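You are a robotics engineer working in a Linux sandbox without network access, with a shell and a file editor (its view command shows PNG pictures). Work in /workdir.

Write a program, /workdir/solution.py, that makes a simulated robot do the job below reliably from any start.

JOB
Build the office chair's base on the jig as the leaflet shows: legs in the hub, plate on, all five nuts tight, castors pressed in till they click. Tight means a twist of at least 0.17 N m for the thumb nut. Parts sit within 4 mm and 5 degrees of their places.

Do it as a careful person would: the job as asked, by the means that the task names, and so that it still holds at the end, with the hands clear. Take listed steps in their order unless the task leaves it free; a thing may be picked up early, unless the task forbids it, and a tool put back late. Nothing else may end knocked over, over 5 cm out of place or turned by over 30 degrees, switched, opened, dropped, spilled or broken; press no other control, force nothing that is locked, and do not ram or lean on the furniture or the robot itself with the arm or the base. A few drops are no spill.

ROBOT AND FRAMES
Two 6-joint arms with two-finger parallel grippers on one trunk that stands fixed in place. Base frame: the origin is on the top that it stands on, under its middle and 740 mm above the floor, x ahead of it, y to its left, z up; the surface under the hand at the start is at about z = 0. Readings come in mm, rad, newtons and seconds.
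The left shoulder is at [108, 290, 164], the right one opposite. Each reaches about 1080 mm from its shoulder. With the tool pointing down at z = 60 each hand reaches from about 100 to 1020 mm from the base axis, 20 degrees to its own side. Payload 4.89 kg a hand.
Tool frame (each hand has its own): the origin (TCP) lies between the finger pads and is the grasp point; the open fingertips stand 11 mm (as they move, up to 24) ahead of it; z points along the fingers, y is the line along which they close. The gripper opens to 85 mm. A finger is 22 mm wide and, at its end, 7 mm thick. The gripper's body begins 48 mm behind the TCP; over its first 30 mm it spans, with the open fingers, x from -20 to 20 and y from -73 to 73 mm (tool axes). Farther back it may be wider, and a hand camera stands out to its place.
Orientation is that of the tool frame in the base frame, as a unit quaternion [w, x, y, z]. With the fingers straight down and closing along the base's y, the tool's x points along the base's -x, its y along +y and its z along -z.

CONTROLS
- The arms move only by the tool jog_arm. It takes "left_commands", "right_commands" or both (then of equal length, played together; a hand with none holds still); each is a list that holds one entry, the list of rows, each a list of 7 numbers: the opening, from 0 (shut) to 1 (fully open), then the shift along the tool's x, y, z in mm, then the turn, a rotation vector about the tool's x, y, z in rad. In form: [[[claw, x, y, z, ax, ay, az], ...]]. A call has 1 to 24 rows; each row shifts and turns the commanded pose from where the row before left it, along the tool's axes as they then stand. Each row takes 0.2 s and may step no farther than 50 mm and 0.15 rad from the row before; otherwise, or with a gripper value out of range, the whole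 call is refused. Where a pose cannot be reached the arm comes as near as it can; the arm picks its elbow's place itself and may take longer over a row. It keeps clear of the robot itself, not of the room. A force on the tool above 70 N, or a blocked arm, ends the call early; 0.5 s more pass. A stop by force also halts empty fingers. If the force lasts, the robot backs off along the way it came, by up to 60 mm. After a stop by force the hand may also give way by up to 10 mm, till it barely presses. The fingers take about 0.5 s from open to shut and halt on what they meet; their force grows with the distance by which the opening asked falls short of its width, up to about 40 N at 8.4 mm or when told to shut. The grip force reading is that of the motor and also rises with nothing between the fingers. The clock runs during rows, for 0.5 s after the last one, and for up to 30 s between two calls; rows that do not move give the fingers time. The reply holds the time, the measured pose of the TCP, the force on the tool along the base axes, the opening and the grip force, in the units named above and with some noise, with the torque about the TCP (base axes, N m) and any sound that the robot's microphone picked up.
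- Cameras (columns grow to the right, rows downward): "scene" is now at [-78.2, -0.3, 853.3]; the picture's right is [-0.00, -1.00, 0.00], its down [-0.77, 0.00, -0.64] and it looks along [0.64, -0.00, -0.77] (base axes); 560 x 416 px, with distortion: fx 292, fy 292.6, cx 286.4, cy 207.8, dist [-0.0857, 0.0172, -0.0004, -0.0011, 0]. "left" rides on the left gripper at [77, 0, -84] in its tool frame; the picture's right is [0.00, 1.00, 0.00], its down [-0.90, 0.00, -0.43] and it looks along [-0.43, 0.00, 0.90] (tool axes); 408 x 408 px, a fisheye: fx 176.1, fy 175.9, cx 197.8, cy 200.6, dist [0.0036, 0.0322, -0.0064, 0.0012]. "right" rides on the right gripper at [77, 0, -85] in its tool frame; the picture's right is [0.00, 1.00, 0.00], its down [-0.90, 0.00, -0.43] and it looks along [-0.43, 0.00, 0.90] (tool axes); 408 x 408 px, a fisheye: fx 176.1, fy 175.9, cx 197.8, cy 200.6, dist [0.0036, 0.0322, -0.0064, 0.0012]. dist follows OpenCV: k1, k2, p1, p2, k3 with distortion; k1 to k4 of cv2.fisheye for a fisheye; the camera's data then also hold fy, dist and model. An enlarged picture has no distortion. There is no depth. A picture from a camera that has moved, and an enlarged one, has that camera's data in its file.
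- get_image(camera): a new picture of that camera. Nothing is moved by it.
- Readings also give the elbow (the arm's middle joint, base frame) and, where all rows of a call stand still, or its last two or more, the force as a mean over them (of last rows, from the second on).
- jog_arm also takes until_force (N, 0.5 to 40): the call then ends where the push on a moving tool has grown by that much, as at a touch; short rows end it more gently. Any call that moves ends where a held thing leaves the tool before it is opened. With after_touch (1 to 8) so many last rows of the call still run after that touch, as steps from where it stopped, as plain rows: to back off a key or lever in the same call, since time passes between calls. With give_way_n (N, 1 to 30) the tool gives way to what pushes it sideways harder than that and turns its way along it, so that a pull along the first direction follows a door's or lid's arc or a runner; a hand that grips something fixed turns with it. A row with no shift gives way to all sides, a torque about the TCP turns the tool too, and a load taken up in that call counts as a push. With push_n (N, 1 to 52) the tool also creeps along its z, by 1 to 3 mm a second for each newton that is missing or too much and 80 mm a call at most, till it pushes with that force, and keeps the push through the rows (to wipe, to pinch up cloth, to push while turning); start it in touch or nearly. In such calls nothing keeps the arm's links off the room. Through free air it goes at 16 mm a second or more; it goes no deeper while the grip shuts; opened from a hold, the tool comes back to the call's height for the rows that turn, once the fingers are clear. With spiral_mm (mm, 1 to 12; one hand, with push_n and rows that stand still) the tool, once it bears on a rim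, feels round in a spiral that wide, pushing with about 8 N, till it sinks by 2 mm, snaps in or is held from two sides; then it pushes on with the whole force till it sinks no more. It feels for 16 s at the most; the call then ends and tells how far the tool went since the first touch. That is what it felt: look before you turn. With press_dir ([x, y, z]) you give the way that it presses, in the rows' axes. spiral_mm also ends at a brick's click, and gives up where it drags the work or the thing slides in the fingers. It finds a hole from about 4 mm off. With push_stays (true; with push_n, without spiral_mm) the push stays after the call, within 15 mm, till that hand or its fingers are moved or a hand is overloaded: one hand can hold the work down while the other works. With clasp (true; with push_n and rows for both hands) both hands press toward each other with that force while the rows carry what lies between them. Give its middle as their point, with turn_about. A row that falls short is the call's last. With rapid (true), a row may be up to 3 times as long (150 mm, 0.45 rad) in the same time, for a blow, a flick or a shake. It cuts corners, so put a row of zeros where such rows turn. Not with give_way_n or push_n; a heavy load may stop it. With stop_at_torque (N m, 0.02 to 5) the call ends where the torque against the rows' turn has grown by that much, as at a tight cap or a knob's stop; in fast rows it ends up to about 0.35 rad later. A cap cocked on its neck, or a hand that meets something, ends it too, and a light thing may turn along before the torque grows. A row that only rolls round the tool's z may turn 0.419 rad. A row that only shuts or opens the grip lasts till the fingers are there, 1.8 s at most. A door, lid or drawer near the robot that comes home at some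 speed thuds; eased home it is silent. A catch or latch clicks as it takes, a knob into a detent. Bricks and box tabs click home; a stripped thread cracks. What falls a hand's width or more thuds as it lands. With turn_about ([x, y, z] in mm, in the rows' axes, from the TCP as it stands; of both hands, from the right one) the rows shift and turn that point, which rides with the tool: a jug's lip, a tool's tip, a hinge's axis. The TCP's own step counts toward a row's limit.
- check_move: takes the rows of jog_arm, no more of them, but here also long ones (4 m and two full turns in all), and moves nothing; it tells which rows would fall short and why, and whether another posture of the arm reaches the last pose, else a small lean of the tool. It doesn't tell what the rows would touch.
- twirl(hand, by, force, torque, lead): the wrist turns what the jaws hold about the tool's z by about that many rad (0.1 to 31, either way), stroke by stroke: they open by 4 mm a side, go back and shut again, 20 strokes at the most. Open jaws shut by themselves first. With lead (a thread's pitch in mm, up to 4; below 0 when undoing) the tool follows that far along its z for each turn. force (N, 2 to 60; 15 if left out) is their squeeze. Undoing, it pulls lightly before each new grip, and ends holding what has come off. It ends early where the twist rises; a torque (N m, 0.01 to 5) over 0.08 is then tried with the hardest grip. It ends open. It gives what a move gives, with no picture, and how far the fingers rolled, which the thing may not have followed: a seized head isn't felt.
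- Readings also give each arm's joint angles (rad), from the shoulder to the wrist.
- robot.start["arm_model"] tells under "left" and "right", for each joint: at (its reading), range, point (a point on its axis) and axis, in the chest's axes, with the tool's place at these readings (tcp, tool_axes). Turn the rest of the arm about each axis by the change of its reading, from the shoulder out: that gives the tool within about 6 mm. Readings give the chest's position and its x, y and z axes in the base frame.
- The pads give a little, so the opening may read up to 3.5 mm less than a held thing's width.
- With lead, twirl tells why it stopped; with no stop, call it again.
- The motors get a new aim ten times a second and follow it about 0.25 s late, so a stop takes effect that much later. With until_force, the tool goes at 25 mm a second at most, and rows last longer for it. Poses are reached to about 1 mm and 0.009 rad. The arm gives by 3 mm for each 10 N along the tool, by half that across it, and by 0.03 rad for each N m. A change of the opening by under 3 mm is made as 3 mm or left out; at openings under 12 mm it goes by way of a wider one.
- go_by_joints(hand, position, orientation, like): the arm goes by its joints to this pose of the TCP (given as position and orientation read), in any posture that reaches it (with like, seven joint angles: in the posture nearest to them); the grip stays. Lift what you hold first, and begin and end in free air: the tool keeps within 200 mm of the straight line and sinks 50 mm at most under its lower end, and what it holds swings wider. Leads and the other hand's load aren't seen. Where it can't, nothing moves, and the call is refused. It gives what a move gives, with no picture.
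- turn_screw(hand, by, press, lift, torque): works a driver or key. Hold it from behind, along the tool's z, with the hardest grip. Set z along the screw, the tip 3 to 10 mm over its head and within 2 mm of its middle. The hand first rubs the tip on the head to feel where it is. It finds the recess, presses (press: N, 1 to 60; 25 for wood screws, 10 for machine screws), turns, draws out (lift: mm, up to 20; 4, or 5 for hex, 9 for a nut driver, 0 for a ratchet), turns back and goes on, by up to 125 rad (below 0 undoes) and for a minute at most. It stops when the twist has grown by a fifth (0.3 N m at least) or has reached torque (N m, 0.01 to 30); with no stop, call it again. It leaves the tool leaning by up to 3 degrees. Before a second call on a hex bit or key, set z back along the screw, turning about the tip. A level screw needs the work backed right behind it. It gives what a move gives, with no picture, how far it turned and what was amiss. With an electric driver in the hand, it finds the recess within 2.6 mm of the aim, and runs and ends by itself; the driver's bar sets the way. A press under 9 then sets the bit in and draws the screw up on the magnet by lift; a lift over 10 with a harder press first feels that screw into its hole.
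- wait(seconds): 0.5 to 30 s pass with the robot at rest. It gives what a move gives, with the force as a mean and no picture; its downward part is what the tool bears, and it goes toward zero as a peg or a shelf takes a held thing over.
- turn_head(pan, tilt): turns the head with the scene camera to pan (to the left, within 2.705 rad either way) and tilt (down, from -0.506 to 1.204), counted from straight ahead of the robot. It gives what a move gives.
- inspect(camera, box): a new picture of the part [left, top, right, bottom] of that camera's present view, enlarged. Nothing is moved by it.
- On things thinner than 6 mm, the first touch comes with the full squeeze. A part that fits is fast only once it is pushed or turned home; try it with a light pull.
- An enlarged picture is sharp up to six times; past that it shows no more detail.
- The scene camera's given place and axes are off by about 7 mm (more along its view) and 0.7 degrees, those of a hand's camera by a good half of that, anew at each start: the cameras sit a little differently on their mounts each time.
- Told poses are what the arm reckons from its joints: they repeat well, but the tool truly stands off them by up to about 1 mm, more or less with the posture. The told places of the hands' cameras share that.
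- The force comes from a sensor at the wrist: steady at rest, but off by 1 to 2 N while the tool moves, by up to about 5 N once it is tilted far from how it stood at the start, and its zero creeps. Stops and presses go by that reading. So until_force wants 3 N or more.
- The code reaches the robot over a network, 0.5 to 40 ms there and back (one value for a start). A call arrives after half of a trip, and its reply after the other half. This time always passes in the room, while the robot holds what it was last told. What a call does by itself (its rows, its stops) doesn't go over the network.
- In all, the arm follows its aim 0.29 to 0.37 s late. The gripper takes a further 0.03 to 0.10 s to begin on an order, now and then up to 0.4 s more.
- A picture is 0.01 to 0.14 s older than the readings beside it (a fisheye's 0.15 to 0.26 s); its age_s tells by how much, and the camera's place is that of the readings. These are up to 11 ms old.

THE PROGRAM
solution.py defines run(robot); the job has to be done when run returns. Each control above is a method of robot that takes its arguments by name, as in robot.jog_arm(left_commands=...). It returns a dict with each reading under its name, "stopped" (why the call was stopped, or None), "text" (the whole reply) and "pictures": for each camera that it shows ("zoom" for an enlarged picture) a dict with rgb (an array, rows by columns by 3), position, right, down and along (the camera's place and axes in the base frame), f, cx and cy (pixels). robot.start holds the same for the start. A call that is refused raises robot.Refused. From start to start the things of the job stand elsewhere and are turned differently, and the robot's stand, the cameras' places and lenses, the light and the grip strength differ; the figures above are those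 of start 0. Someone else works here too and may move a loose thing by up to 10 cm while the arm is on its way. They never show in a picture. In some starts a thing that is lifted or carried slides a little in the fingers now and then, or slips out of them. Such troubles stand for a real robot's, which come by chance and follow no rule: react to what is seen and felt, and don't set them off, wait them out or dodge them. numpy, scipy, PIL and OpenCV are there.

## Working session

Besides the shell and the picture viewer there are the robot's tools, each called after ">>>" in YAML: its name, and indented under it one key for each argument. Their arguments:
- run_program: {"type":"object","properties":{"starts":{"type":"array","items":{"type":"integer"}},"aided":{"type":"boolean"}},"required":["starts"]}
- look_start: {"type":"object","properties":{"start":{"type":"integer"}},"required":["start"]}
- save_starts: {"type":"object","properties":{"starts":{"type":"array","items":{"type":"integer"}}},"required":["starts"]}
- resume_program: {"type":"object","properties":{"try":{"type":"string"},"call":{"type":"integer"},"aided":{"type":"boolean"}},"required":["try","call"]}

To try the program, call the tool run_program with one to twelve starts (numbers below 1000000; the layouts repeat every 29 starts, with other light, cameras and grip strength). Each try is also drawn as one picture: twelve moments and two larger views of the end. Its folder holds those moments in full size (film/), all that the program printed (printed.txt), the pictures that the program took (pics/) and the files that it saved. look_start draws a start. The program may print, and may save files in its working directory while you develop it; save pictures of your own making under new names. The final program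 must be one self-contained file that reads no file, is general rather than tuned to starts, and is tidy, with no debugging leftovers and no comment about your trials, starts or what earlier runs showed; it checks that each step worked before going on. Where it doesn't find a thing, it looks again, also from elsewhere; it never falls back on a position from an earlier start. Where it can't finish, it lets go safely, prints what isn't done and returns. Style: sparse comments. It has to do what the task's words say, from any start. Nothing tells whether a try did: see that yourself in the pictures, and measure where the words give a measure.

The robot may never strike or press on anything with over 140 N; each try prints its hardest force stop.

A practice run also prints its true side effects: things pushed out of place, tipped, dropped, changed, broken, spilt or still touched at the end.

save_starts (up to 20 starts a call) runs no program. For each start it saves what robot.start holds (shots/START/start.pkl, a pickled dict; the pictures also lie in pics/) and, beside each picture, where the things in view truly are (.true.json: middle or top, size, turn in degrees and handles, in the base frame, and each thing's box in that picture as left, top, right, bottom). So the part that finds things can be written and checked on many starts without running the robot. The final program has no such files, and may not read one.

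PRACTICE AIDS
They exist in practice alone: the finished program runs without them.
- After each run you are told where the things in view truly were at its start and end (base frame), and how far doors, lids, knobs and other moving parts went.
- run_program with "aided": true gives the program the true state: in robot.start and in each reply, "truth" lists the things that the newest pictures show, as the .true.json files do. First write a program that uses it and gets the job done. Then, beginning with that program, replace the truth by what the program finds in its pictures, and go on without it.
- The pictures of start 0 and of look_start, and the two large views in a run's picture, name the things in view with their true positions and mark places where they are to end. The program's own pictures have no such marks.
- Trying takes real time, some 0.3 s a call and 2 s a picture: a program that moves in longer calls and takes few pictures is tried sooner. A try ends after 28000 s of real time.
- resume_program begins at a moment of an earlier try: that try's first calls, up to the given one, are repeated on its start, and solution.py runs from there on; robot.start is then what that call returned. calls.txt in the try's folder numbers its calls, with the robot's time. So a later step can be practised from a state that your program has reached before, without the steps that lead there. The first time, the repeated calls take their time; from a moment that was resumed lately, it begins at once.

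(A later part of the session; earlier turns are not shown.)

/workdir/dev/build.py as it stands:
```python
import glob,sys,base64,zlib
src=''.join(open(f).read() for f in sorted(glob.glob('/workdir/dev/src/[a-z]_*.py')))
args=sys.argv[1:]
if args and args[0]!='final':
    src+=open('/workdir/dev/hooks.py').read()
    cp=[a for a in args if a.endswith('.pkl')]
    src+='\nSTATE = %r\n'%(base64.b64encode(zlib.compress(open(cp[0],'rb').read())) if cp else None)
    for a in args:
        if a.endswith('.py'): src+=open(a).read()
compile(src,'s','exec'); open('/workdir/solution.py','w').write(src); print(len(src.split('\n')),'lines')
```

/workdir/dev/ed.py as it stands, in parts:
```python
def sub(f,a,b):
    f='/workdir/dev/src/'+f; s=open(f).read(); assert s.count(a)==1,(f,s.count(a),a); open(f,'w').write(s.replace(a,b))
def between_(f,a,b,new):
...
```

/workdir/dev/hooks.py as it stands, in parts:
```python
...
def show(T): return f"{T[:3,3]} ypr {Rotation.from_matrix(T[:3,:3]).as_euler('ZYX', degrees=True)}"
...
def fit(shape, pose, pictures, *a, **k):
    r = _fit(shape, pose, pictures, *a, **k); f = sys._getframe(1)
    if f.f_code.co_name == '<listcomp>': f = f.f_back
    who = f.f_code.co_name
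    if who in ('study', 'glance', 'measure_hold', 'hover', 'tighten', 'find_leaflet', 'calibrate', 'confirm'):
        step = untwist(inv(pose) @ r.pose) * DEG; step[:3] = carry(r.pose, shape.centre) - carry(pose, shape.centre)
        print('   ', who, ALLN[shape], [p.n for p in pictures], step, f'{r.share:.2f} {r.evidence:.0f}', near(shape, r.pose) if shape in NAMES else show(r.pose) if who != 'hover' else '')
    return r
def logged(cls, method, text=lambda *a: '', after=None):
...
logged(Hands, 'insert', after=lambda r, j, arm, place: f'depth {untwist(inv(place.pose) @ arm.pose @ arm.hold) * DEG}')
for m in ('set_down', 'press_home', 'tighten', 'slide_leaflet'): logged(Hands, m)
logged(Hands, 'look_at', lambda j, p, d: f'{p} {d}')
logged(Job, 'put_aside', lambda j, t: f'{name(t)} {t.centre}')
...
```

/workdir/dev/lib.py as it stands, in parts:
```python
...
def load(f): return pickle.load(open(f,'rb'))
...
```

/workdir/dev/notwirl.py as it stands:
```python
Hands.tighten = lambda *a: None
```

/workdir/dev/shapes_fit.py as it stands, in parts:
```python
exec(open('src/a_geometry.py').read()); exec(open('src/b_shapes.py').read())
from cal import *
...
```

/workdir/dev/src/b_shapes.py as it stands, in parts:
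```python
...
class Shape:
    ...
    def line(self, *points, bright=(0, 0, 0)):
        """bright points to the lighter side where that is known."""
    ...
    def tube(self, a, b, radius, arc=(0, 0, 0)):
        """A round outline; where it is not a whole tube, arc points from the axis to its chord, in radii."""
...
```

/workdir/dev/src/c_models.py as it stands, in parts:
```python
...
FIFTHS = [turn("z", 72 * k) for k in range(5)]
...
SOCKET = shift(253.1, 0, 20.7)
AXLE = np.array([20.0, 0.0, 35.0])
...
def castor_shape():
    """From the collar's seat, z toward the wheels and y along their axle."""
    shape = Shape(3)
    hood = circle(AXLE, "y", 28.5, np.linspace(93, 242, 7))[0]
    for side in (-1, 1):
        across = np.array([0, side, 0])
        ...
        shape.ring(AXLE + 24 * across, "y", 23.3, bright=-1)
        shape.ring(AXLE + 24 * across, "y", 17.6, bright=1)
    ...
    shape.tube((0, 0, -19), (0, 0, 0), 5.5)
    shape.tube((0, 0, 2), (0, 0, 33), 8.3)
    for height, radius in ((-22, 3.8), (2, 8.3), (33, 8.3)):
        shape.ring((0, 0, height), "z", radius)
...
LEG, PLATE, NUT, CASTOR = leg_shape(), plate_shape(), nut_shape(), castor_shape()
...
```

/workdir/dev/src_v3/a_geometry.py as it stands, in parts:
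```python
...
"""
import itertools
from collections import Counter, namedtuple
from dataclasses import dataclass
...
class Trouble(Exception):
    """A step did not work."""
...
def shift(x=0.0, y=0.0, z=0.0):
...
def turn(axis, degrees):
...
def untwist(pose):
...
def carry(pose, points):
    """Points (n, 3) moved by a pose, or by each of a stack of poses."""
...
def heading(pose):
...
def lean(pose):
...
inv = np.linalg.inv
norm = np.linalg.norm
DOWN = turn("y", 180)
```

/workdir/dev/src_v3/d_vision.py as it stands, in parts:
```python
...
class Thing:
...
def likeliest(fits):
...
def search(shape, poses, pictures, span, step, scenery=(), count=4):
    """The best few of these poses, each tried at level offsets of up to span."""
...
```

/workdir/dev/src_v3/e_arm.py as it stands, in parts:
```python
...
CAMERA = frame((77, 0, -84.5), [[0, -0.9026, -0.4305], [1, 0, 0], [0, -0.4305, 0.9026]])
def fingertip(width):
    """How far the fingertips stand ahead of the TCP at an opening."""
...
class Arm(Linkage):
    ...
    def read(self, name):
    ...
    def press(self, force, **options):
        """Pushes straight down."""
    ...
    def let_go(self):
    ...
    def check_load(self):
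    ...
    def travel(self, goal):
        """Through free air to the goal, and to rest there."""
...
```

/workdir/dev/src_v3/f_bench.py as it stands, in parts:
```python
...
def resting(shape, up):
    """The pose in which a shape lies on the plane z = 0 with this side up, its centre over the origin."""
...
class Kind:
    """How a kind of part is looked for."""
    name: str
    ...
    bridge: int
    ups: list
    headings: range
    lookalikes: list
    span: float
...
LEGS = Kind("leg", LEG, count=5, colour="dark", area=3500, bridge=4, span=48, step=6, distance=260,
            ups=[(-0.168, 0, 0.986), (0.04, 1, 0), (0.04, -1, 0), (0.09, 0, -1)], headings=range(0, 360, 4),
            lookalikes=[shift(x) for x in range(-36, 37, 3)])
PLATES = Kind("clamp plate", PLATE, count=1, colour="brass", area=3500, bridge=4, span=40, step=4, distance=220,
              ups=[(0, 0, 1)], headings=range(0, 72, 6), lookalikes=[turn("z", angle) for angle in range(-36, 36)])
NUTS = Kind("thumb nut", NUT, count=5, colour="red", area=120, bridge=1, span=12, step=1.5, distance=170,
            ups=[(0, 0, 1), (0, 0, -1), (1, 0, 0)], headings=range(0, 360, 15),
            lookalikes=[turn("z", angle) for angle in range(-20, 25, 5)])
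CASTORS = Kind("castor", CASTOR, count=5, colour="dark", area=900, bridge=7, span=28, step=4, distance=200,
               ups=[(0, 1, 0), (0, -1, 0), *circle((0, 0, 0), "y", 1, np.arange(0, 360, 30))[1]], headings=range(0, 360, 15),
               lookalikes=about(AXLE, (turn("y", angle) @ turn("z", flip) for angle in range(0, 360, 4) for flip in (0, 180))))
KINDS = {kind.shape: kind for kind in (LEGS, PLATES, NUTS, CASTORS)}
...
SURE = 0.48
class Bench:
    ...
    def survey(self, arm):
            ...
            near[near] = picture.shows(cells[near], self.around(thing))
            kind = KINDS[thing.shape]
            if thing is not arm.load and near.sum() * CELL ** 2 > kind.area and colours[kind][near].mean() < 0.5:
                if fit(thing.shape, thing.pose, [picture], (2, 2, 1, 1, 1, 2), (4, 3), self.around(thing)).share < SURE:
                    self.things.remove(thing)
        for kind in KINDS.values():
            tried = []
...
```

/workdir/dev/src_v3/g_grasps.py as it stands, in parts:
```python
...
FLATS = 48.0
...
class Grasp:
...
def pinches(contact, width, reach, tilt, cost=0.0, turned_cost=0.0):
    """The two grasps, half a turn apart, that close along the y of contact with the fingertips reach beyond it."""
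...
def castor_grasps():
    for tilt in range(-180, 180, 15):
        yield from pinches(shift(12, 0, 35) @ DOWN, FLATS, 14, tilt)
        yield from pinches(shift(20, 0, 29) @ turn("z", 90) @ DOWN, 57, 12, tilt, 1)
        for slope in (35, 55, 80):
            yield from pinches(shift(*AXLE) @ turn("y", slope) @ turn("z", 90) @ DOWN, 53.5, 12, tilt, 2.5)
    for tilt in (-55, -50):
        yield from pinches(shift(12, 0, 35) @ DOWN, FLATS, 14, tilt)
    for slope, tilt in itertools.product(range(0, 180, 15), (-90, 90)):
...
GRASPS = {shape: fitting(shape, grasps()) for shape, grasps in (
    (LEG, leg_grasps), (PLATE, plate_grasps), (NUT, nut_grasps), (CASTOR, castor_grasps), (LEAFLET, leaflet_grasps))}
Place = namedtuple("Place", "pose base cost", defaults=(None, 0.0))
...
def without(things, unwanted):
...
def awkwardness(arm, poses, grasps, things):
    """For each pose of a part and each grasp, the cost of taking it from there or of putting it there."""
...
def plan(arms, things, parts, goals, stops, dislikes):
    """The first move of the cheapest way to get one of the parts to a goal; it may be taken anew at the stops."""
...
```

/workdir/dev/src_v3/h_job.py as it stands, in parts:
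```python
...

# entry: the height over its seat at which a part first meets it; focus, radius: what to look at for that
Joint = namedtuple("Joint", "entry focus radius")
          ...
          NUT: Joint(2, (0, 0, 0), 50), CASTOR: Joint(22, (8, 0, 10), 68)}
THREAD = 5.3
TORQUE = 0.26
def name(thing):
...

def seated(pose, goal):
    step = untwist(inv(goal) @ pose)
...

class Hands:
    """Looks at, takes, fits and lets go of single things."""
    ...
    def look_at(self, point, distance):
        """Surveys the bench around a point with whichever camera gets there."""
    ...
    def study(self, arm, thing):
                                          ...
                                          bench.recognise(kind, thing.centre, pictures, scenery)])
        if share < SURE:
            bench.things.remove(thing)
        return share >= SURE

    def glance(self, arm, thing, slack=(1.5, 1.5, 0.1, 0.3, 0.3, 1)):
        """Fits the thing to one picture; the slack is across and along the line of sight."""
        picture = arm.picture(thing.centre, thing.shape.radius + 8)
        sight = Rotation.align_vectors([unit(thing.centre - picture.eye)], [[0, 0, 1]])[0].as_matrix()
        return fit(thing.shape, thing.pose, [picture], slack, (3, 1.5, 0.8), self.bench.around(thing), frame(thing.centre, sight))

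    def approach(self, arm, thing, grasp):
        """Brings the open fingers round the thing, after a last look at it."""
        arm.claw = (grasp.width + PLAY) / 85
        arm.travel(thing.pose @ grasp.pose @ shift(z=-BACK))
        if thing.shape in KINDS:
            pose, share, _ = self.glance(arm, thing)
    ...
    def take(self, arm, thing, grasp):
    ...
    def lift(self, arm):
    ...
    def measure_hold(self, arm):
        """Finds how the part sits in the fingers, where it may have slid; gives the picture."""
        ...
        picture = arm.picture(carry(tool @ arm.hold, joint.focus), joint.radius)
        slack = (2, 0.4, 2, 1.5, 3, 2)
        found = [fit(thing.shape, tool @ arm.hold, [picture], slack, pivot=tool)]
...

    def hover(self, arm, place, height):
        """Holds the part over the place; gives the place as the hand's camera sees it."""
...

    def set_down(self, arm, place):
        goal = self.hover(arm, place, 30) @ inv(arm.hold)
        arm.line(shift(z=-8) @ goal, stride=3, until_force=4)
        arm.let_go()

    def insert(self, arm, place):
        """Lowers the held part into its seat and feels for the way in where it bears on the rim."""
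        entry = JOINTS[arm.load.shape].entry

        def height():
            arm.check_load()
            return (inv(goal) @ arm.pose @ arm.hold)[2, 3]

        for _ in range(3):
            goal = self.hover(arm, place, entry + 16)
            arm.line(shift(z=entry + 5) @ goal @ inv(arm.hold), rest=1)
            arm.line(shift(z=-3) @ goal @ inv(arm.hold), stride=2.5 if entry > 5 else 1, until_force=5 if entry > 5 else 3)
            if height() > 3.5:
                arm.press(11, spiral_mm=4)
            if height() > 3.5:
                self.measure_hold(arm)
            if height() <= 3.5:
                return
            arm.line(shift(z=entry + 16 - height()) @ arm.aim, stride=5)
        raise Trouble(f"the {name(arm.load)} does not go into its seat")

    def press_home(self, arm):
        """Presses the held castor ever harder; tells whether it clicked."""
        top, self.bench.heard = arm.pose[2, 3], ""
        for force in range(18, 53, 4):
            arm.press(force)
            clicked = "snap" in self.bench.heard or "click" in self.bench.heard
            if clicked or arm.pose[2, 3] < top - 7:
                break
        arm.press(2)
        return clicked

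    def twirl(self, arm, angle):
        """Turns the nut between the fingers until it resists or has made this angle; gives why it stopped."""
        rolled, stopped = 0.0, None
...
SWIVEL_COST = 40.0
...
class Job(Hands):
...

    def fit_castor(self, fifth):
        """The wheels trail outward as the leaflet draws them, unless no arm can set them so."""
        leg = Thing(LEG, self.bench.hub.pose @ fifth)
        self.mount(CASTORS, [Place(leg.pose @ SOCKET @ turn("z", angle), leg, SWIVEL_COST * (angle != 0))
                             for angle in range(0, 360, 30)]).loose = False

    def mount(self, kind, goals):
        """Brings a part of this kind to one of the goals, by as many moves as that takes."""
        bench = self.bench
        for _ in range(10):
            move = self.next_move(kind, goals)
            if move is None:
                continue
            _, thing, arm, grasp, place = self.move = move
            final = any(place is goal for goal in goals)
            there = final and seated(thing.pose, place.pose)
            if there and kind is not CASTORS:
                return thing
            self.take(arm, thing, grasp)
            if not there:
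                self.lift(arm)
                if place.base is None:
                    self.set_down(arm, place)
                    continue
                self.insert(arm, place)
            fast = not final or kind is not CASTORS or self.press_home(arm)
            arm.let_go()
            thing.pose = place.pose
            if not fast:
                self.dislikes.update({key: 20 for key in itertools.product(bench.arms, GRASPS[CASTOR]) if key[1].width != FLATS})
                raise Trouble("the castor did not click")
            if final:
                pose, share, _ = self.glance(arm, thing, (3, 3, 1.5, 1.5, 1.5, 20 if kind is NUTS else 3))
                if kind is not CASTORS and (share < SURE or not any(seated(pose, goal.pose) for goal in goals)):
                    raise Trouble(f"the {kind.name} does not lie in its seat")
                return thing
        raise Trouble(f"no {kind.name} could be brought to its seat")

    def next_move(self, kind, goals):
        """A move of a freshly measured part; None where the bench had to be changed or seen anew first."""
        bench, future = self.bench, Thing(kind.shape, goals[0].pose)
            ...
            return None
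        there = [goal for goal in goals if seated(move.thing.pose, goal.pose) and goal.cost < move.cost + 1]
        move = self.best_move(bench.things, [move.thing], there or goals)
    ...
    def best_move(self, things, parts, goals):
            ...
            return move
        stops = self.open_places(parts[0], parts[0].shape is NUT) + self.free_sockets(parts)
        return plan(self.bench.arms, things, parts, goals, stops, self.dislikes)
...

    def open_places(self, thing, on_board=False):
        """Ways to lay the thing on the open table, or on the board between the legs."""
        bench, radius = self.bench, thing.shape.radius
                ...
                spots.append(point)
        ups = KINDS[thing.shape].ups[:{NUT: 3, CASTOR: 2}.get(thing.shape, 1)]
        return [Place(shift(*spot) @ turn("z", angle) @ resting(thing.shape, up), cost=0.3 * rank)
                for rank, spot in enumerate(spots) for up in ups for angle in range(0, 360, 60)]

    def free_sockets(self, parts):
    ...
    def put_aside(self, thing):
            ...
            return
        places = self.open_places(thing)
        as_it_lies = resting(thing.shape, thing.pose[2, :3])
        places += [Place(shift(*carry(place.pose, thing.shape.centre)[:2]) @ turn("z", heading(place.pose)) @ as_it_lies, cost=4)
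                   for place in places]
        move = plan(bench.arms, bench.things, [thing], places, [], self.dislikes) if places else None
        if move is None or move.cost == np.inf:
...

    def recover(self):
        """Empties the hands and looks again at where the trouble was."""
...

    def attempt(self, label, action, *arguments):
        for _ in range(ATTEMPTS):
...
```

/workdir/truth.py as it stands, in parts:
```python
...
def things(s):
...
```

View /workdir/pics/m.png

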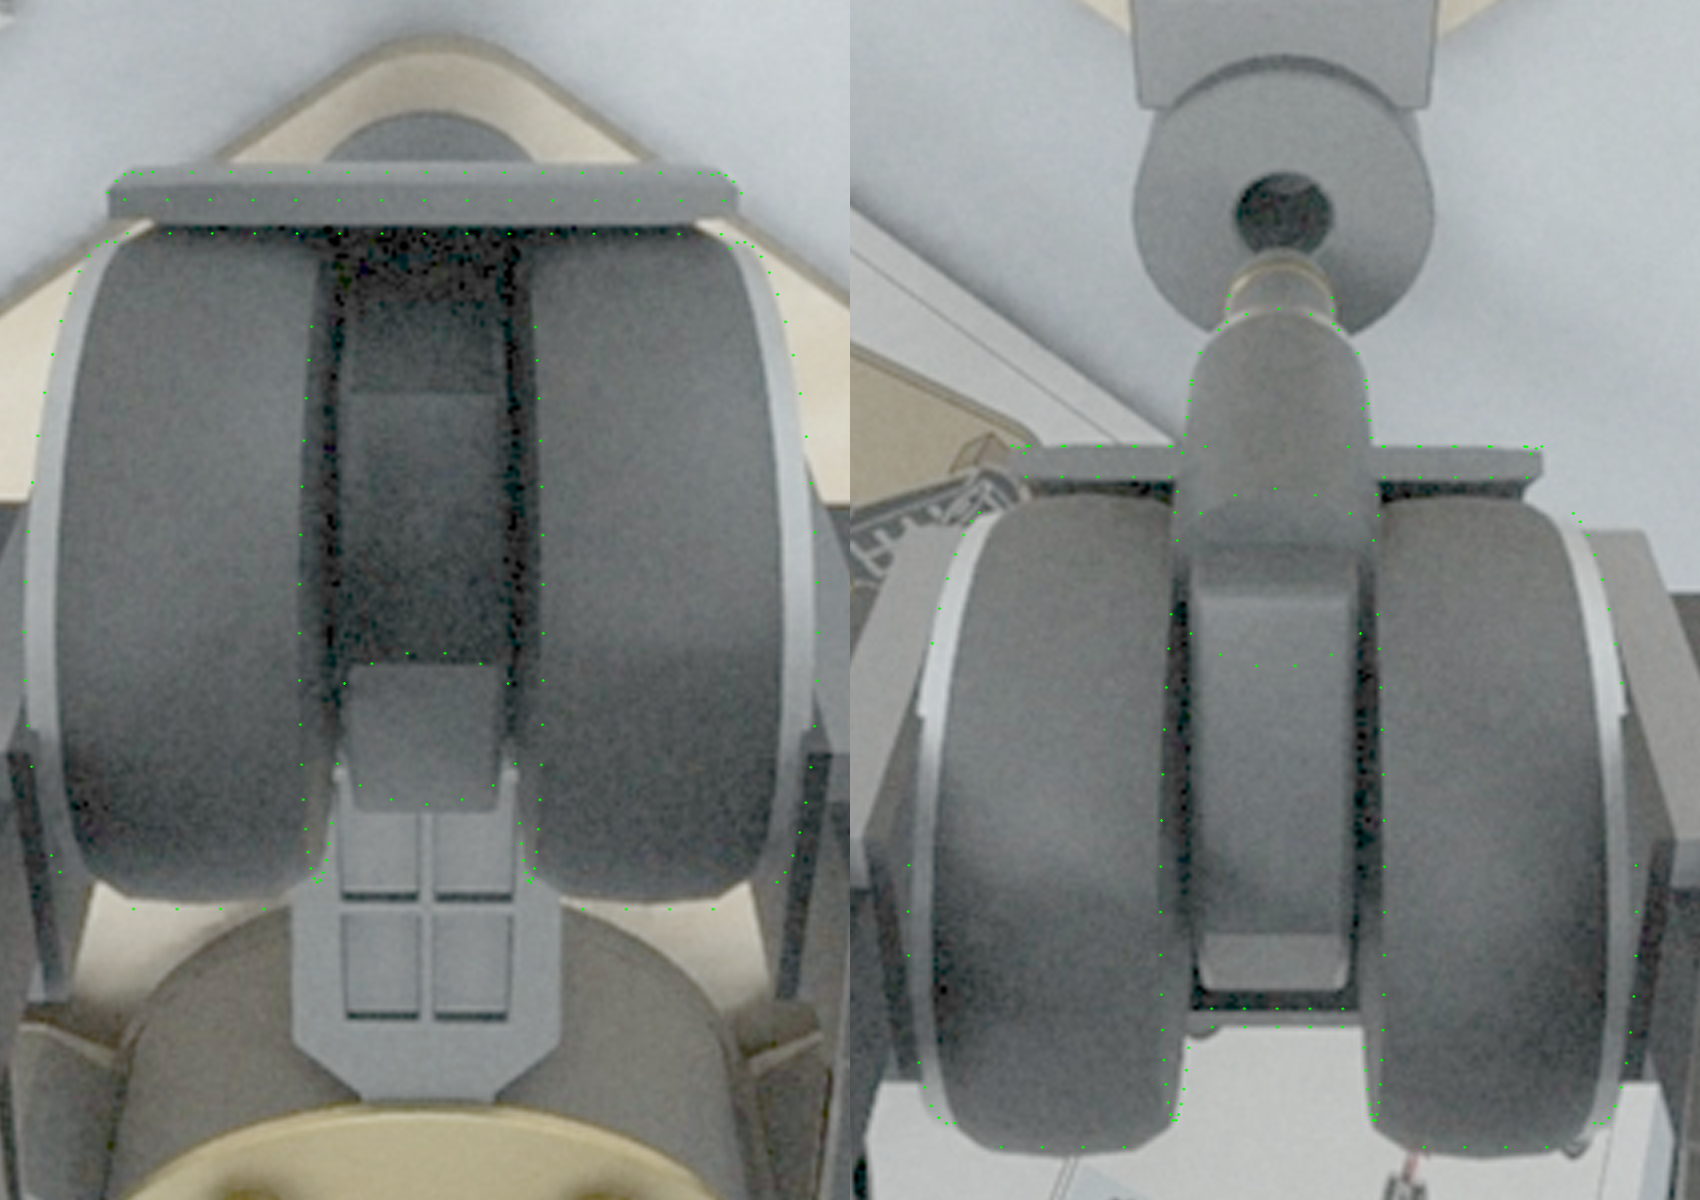

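```bash
cd /workdir/dev; cat > /tmp/e.py <<'E'
import sys; sys.path.insert(0,'/workdir/dev')
from ed import *
sub('c_models.py','shape.tube((0, 0, 2), (0, 0, 33), 8.3)','shape.tube((0, 0, 2), (0, 0, 26), 8.3)')
sub('c_models.py','((-22, 3.8), (2, 8.3), (33, 8.3))','((-22, 3.8), (2, 8.3))')
sub('g_grasps.py','yield from pinches(shift(12, 0, 35) @ DOWN, FLATS, 14, tilt)\n        yield from pinches(shift(20','yield from pinches(shift(12, 0, 35) @ DOWN, FLATS, 14, tilt, turned_cost=1)\n        yield from pinches(shift(20')
sub('g_grasps.py','''    for tilt in (-55, -50):
        yield from pinches(shift(12, 0, 35) @ DOWN, FLATS, 14, tilt)''','''    for tilt in (-55, -50):
        yield from pinches(shift(12, 0, 35) @ DOWN, FLATS, 14, tilt, turned_cost=1)''')

between_('h_job.py','# entry: the height','THREAD = 5.3','''# entry: the height over its seat at which a part first meets it; play: the height from which it may be let go;
# focus, radius: what to look at while it is held
Joint = namedtuple("Joint", "entry play focus radius")
JOINTS = {LEG: Joint(39, 3.5, (60, 0, -15), 85), PLATE: Joint(10, 3.5, (0, 0, -5), 90),
          NUT: Joint(2, 5, (0, 0, 0), 50), CASTOR: Joint(22, 10, (8, 0, 10), 68)}
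''')
between_('h_job.py','def seated(pose, goal):','class Hands:','''def seated(shape, pose, goal):
    step = untwist(inv(goal) @ pose)
    return norm(step[:2]) < 3.5 and -7 < step[2] < JOINTS[shape].play and np.degrees(norm(step[3:])) < 9


''')
sub('h_job.py','''        if share < SURE:
            bench.things.remove(thing)
        return share >= SURE
''','''        if share < SURE:
            bench.things.remove(thing)
        elif thing.shape is CASTOR:
            self.stand_up(thing)
        return share >= SURE

    def stand_up(self, castor):
        """A castor whose axle is where a socket would hold it stands upright in that socket."""
        for fifth in FIFTHS:
            socket = self.bench.hub.pose @ fifth @ SOCKET
            pose = socket @ turn("z", heading(inv(socket) @ castor.pose))
            offset = carry(castor.pose, AXLE) - carry(pose, AXLE)
            if norm(offset) < 10 and lean(castor.pose) < 20:
                castor.pose = shift(*offset) @ pose
''')
between_('h_job.py','        slack = (2, 0.4, 2, 1.5, 3, 2)','    def hover(','''        pads = tool @ shift(z=fingertip(arm.width) - 12)

        def fitted(pose):
            return fit(thing.shape, pose, [picture], (1.5, 0.4, 1.5, 1, thing.shape.radius / 50, 1.5), (3, 1.5, 0.8), pivot=pads)

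        found = fitted(tool @ arm.hold)
        if found.share < 0.65:
            slid = [pads @ shift(x, 0, z) @ turn("y", angle) @ inv(pads) @ tool @ arm.hold
                    for x, z, angle in itertools.product(range(-12, 13, 3), range(-9, 16, 3), range(-24, 25, 4))]
            slid = likeliest(map(fitted, search(thing.shape, slid, [picture], 0, 2.5)))
            found = slid if slid.share > found.share + 0.12 else found
        if found.share < 0.4:
            raise Trouble(f"the {name(thing)} does not show clearly in the fingers")
        thing.pose, arm.hold = found.pose, inv(tool) @ found.pose
        return picture

''')
between_('h_job.py','    def set_down(self','    def twirl(self','''    def set_down(self, arm, place):
        goal = self.hover(arm, place, 30) @ inv(arm.hold)
        arm.line(shift(z=-8) @ goal, stride=3, until_force=4)
        arm.let_go()

    def insert(self, arm, place):
        """Lowers the held part into its seat and feels for the way in where it bears on the rim."""
        entry, play, _, _ = JOINTS[arm.load.shape]

        def height():
            arm.check_load()
            return (inv(goal) @ arm.pose @ arm.hold)[2, 3]

        for _ in range(3):
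            goal = self.hover(arm, place, entry + 16)
            arm.line(shift(z=entry + 5) @ goal @ inv(arm.hold), rest=1)
            arm.line(shift(z=-3) @ goal @ inv(arm.hold), stride=2.5 if entry > 5 else 1, until_force=5 if entry > 5 else 3)
            if height() > play and entry > play:
                arm.press(11, spiral_mm=4)
            if height() > play:
                self.measure_hold(arm)
            if height() <= play:
                return
            arm.line(shift(z=entry + 16 - height()) @ arm.aim, stride=5)
        raise Trouble(f"the {name(arm.load)} does not go into its seat")

    def press_home(self, arm):
        """Presses the held castor ever harder, until it clicks or the fingers slip; tells whether it clicked."""
        self.bench.heard, heights = "", []
        for force in range(16, 53, 4):
            arm.press(force)
            heights.append(arm.pose[2, 3])
            clicked = "snap" in self.bench.heard or "click" in self.bench.heard
            if clicked or heights[-1] < heights[0] - 12:
                break
        arm.press(2)
        return clicked

''')
between_('h_job.py','    def fit_castor(self','    def next_move(self','''    def fit_castor(self, fifth):
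        """The wheels trail outward as the leaflet draws them, unless no arm can set them so."""
        bench, leg = self.bench, Thing(LEG, self.bench.hub.pose @ fifth)
        castor = self.mount(CASTORS, [Place(leg.pose @ SOCKET @ turn("z", angle), leg, SWIVEL_COST * (angle != 0))
                                      for angle in range(0, 360, 30)])
        # A grip on the wheels' flat faces squares the castor up, and it presses hardest.
        others = Counter({(arm, grasp): 10 for arm in bench.arms for grasp in GRASPS[CASTOR] if grasp.width != FLATS})
        seat = Place(castor.pose)
        self.move = cost, _, arm, grasp, _ = plan(bench.arms, bench.things, [castor], [seat], [], self.dislikes + others)
        if cost == np.inf:
            raise Trouble("no hand gets at the castor to press it")
        self.take(arm, castor, grasp)
        clicked = self.press_home(arm)
        arm.let_go()
        castor.pose, castor.loose = seat.pose, not clicked
        if not clicked:
            raise Trouble("the castor did not click")

    def mount(self, kind, goals):
        """Brings a part of this kind to one of the goals, by as many moves as that takes."""
        for _ in range(10):
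            move = self.next_move(kind, goals)
            if move is None:
                continue
            _, thing, arm, grasp, place = self.move = move
            final = any(place is goal for goal in goals)
            if final and seated(kind.shape, thing.pose, place.pose):
                thing.pose = place.pose
                return thing
            self.take(arm, thing, grasp)
            self.lift(arm)
            if place.base is None:
                self.set_down(arm, place)
                continue
            self.insert(arm, place)
            arm.let_go()
            thing.pose = place.pose
            if final:
                pose, share, _ = self.glance(arm, thing, (3, 3, 1.5, 1.5, 1.5, 20 if kind is NUTS else 3))
                if share < SURE or not any(seated(kind.shape, pose, goal.pose) for goal in goals):
                    raise Trouble(f"the {kind.name} does not lie in its seat")
                return thing
        raise Trouble(f"no {kind.name} could be brought to its seat")

''')
sub('h_job.py','if seated(move.thing.pose, goal.pose) and','if seated(kind.shape, move.thing.pose, goal.pose) and')
sub('h_job.py','stops = self.open_places(parts[0], parts[0].shape is NUT) + self.free_sockets(parts)','stops = self.open_places(parts[0], on_board=parts[0].shape is NUT) + self.free_sockets(parts)')
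sub('h_job.py','''    def open_places(self, thing, on_board=False):
        """Ways to lay the thing on the open table, or on the board between the legs."""''','''    def open_places(self, thing, at_need=None, on_board=False):
        """Ways to lay the thing steadily, or at need with this side up, on the open table or on the board between the legs."""''')
sub('h_job.py','''        ups = KINDS[thing.shape].ups[:{NUT: 3, CASTOR: 2}.get(thing.shape, 1)]
        return [Place(shift(*spot) @ turn("z", angle) @ resting(thing.shape, up), cost=0.3 * rank)
                for rank, spot in enumerate(spots) for up in ups for angle in range(0, 360, 60)]
''','''        kind = KINDS[thing.shape]
        ups = [(up, 0) for up in kind.ups[:kind.steady]] + ([] if at_need is None else [(at_need, 8)])
        return [Place(shift(*spot) @ turn("z", angle) @ resting(thing.shape, up), cost=0.3 * rank + cost)
                for rank, spot in enumerate(spots) for up, cost in ups for angle in range(0, 360, 60)]
''')
between_('h_job.py','        places = self.open_places(thing)\n        as_it','        move = plan(bench.arms, bench.things, [thing], places','''        places = self.open_places(thing, thing.pose[2, :3])
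''')
between_('h_job.py','    def recover(self):','    def attempt(self','''    def lay_down(self, arm):
        """Lays what the hand holds on an open place, or lowers it where it is if it gets to none."""
        places = self.open_places(arm.load, -arm.hold[2, :3])
        costs = awkwardness(arm, [place.pose for place in places], [Grasp(inv(arm.hold), arm.width, 0)],
                            without(self.bench.things, arm.load))[:, 0] + [place.cost for place in places]
        with contextlib.suppress(Trouble):
            if costs.min() < np.inf:
                arm.travel(shift(z=35) @ places[np.argmin(costs)].pose @ inv(arm.hold))
        arm.line(shift(z=-arm.aim[2, 3]) @ arm.aim, stride=3, until_force=4)
        arm.let_go()

    def recover(self):
        """Empties the hands and looks again at where the trouble was."""
        bench, move, self.move = self.bench, self.move, None
        for arm in bench.arms:
            if arm.load is bench.leaflet:
                arm.let_go()
            elif arm.holding:
                self.lay_down(arm)
            elif arm.load is not None:
                bench.things.remove(arm.load)
                arm.load = None
        if move:
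            self.dislikes[move.arm, move.grasp] += 2
            self.look_at(move.arm.pose[:3, 3] * (1, 1, 0), 300)

''')
sub('a_geometry.py','import itertools\n','import contextlib\nimport itertools\n')
sub('f_bench.py','    ups: list\n','    ups: list\n    steady: int\n')
sub('f_bench.py','(0.09, 0, -1)], headings','(0.09, 0, -1)], steady=1, headings')
sub('f_bench.py','ups=[(0, 0, 1)], headings','ups=[(0, 0, 1)], steady=1, headings')
sub('f_bench.py','(1, 0, 0)], headings','(1, 0, 0)], steady=3, headings')
sub('f_bench.py','np.arange(0, 360, 30))[1]], headings','np.arange(0, 360, 30))[1]], steady=2, headings')
sub('f_bench.py','"""How a kind of part is looked for."""','"""How a kind of part is looked for. It may lie with any of ups on top, and is laid down with the first steady ones."""')
E
python3 /tmp/e.py; python3 - <<'E'
s=open('/workdir/dev/hooks.py').read()
s=s.replace("if who in ('study',","if who in ('fitted', 'study',")
s=s.replace("for m in ('set_down', 'press_home', 'tighten', 'slide_leaflet'): logged(Hands, m)","for m in ('set_down', 'press_home', 'tighten', 'slide_leaflet'): logged(Hands, m)\nlogged(Job, 'lay_down')")
open('/workdir/dev/hooks.py','w').write(s)
E
cat t16.py; python3 -c "
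from lib import *
for g in GRASPS[CASTOR]:
    if g.width==48 and lean(g.pose)>179: print(show(g.pose),g.cost, carry(g.pose,CAMERA[:3,3]))
"
```

```text
# offline dry run of the planner on true layouts
exec(open('lib.py').read().replace('__file__','"lib.py"'))
print({name(Thing(s,None)):len(g) for s,g in GRASPS.items()})
SEED=int(os.environ.get('SEED',0))
class Dry(Job):
    def __init__(s,n):
        Job.__init__(s,FakeRobot(n)); s.bench=true_bench(n); s.leaflet_home=s.bench.leaflet.pose; s.steps.pop(0); s.log=[]; r=np.random.default_rng(n+SEED)
        for t in s.bench.loose(CASTORS):
            if abs(t.pose[2,1])>.9 and r.random()<.5: t.pose=t.pose@shift(*CASTOR.centre)@turn('x',180)@shift(*-CASTOR.centre)
    def study(s,arm,thing): return True
    def take(s,arm,thing,grasp):
        arm.load,arm.hold,arm.grasp=thing,inv(grasp.pose),grasp; arm.let_go=lambda: setattr(arm,'load',None); s.log.append(f'{arm.side[0].upper()}{name(thing)[:2]}{s.move.cost:.0f}')
    def lift(s,arm): pass
    def set_down(s,arm,place): arm.load.pose=place.pose; arm.load=None; s.log[-1]+='>table'
    def insert(s,arm,place):
        if place.cost: s.log[-1]+='(SWIVEL)'
    def press_home(s,arm): return True
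    def glance(s,arm,thing,slack=None): return Fit(thing.pose,1,1)
    def tighten(s,nut,seat):
        g=[g for g in GRASPS[NUT] if lean(g.pose)>179 and g.cost<1]
        c=min(awkwardness(a,[nut.pose],g,without(s.bench.things,nut)).min() for a in s.bench.arms)
        if c>2: s.log.append(f'twirl{c:.0f}')
    def slide_leaflet(s,goal):
        b=s.bench; c=plan(b.arms,b.things,[b.leaflet],[Place(goal)],[],Counter())
        s.log.append(f'LEAF{(goal-s.leaflet_home)[0,3]:.0f},{(goal-s.leaflet_home)[1,3]:.0f}[{c.arm.side[0]}{c.cost:.0f}]'); b.leaflet.pose=goal
    def recover(s): pass
ATTEMPTS=1
if __name__=='__main__':
  for n in map(int,sys.argv[1:]) if sys.argv[1:] else range(18):
    j=Dry(n); t0=time.time()
    for st in j.steps:
        ok=j.attempt(*st); j.log.append('|')
        if not ok: break
    j.move_leaflet(j.leaflet_home) if apart(j.leaflet_home,j.bench.leaflet.pose)[0]>15 else 0
    print(n,true_hub(n)[:2],' '.join(j.log),f'{time.time()-t0:.0f}s',flush=True)
[12.    0.   42.86] ypr [180.   0. 180.] 0.0 [-65.     0.   127.36]
[12.    0.   42.86] ypr [  0.   0. 180.] 1.0 [ 89.     0.   127.36]
```

```bash
cd /workdir/dev; nproc; (python3 t16.py 0 1 6 13) 2>&1 | tail -5; python3 build.py dev notwirl.py
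```

```text
2
{'leg': 55, 'clamp plate': 180, 'thumb nut': 240, 'castor': 270, 'leaflet': 54}
0 [665.  95.] Lle1 | Rle0 | Rle6 | Rle2 | Rle0 | Lcl1 | Lth0 | Lth0 | Lth0 | Lth0 | Lth2 | LEAF0,-80[l2] Lca4 Lca2 | Lca4 Rca0 | Lca17>table Lca6 Lca0 | Lca6 Lca0 | Lca17>table Lca10 Lca0 Lca0 | LEAF0,0[l2] 16s
1 [615. -55.] Rle0 | Rle1 | LEAF0,120[r4] Rle0 | Rle2 | Rle0 | Lcl0 | Lth0 | Lth0 | Lth0 | Lth0 | Lca4>table Lth0 | Lca6 Lca16 | Lca10 Rca0 Rca0 | Lca10 Lca0 Lca0 | Lca11>table Rca4 Rca1 | Lca11>table Lca4 Rca0 | LEAF0,0[r4] 15s
6 [765.  -5.] Rle0 | Rle0 | Rle1 | Rle2 | Rle0 | Lcl0 | Lth0 | Lth0 | Lth0 | Lth0 | Lth0 | LEAF0,-120[r1] Lca14 Lca5 Lca6 | Lca10 Rca0 Rca0 | Lca19>table Lca9 Lca0 | Lca10 Lca0 Lca0 | Lca5 Rca0 | LEAF0,0[r1] 21s
13 [ 615. -105.] Rle2 | Rle3 | LEAF0,-200[l3] Rle2 | Rle7 | Lth0>table Lth0>table LEAF0,80[l3] Rle0 | Lcl0 | Lth0 | Lth0 | Lth0 | Lth0 | Lth0 | LEAF0,0[r3] Lca4 Lca1 | Rca11 Rca0 Rca0 | Lca8 Lca0 | Lca12 Rca0 Rca0 | Lca12>table Lca4 Rca0 | 19s
1717 lines
```

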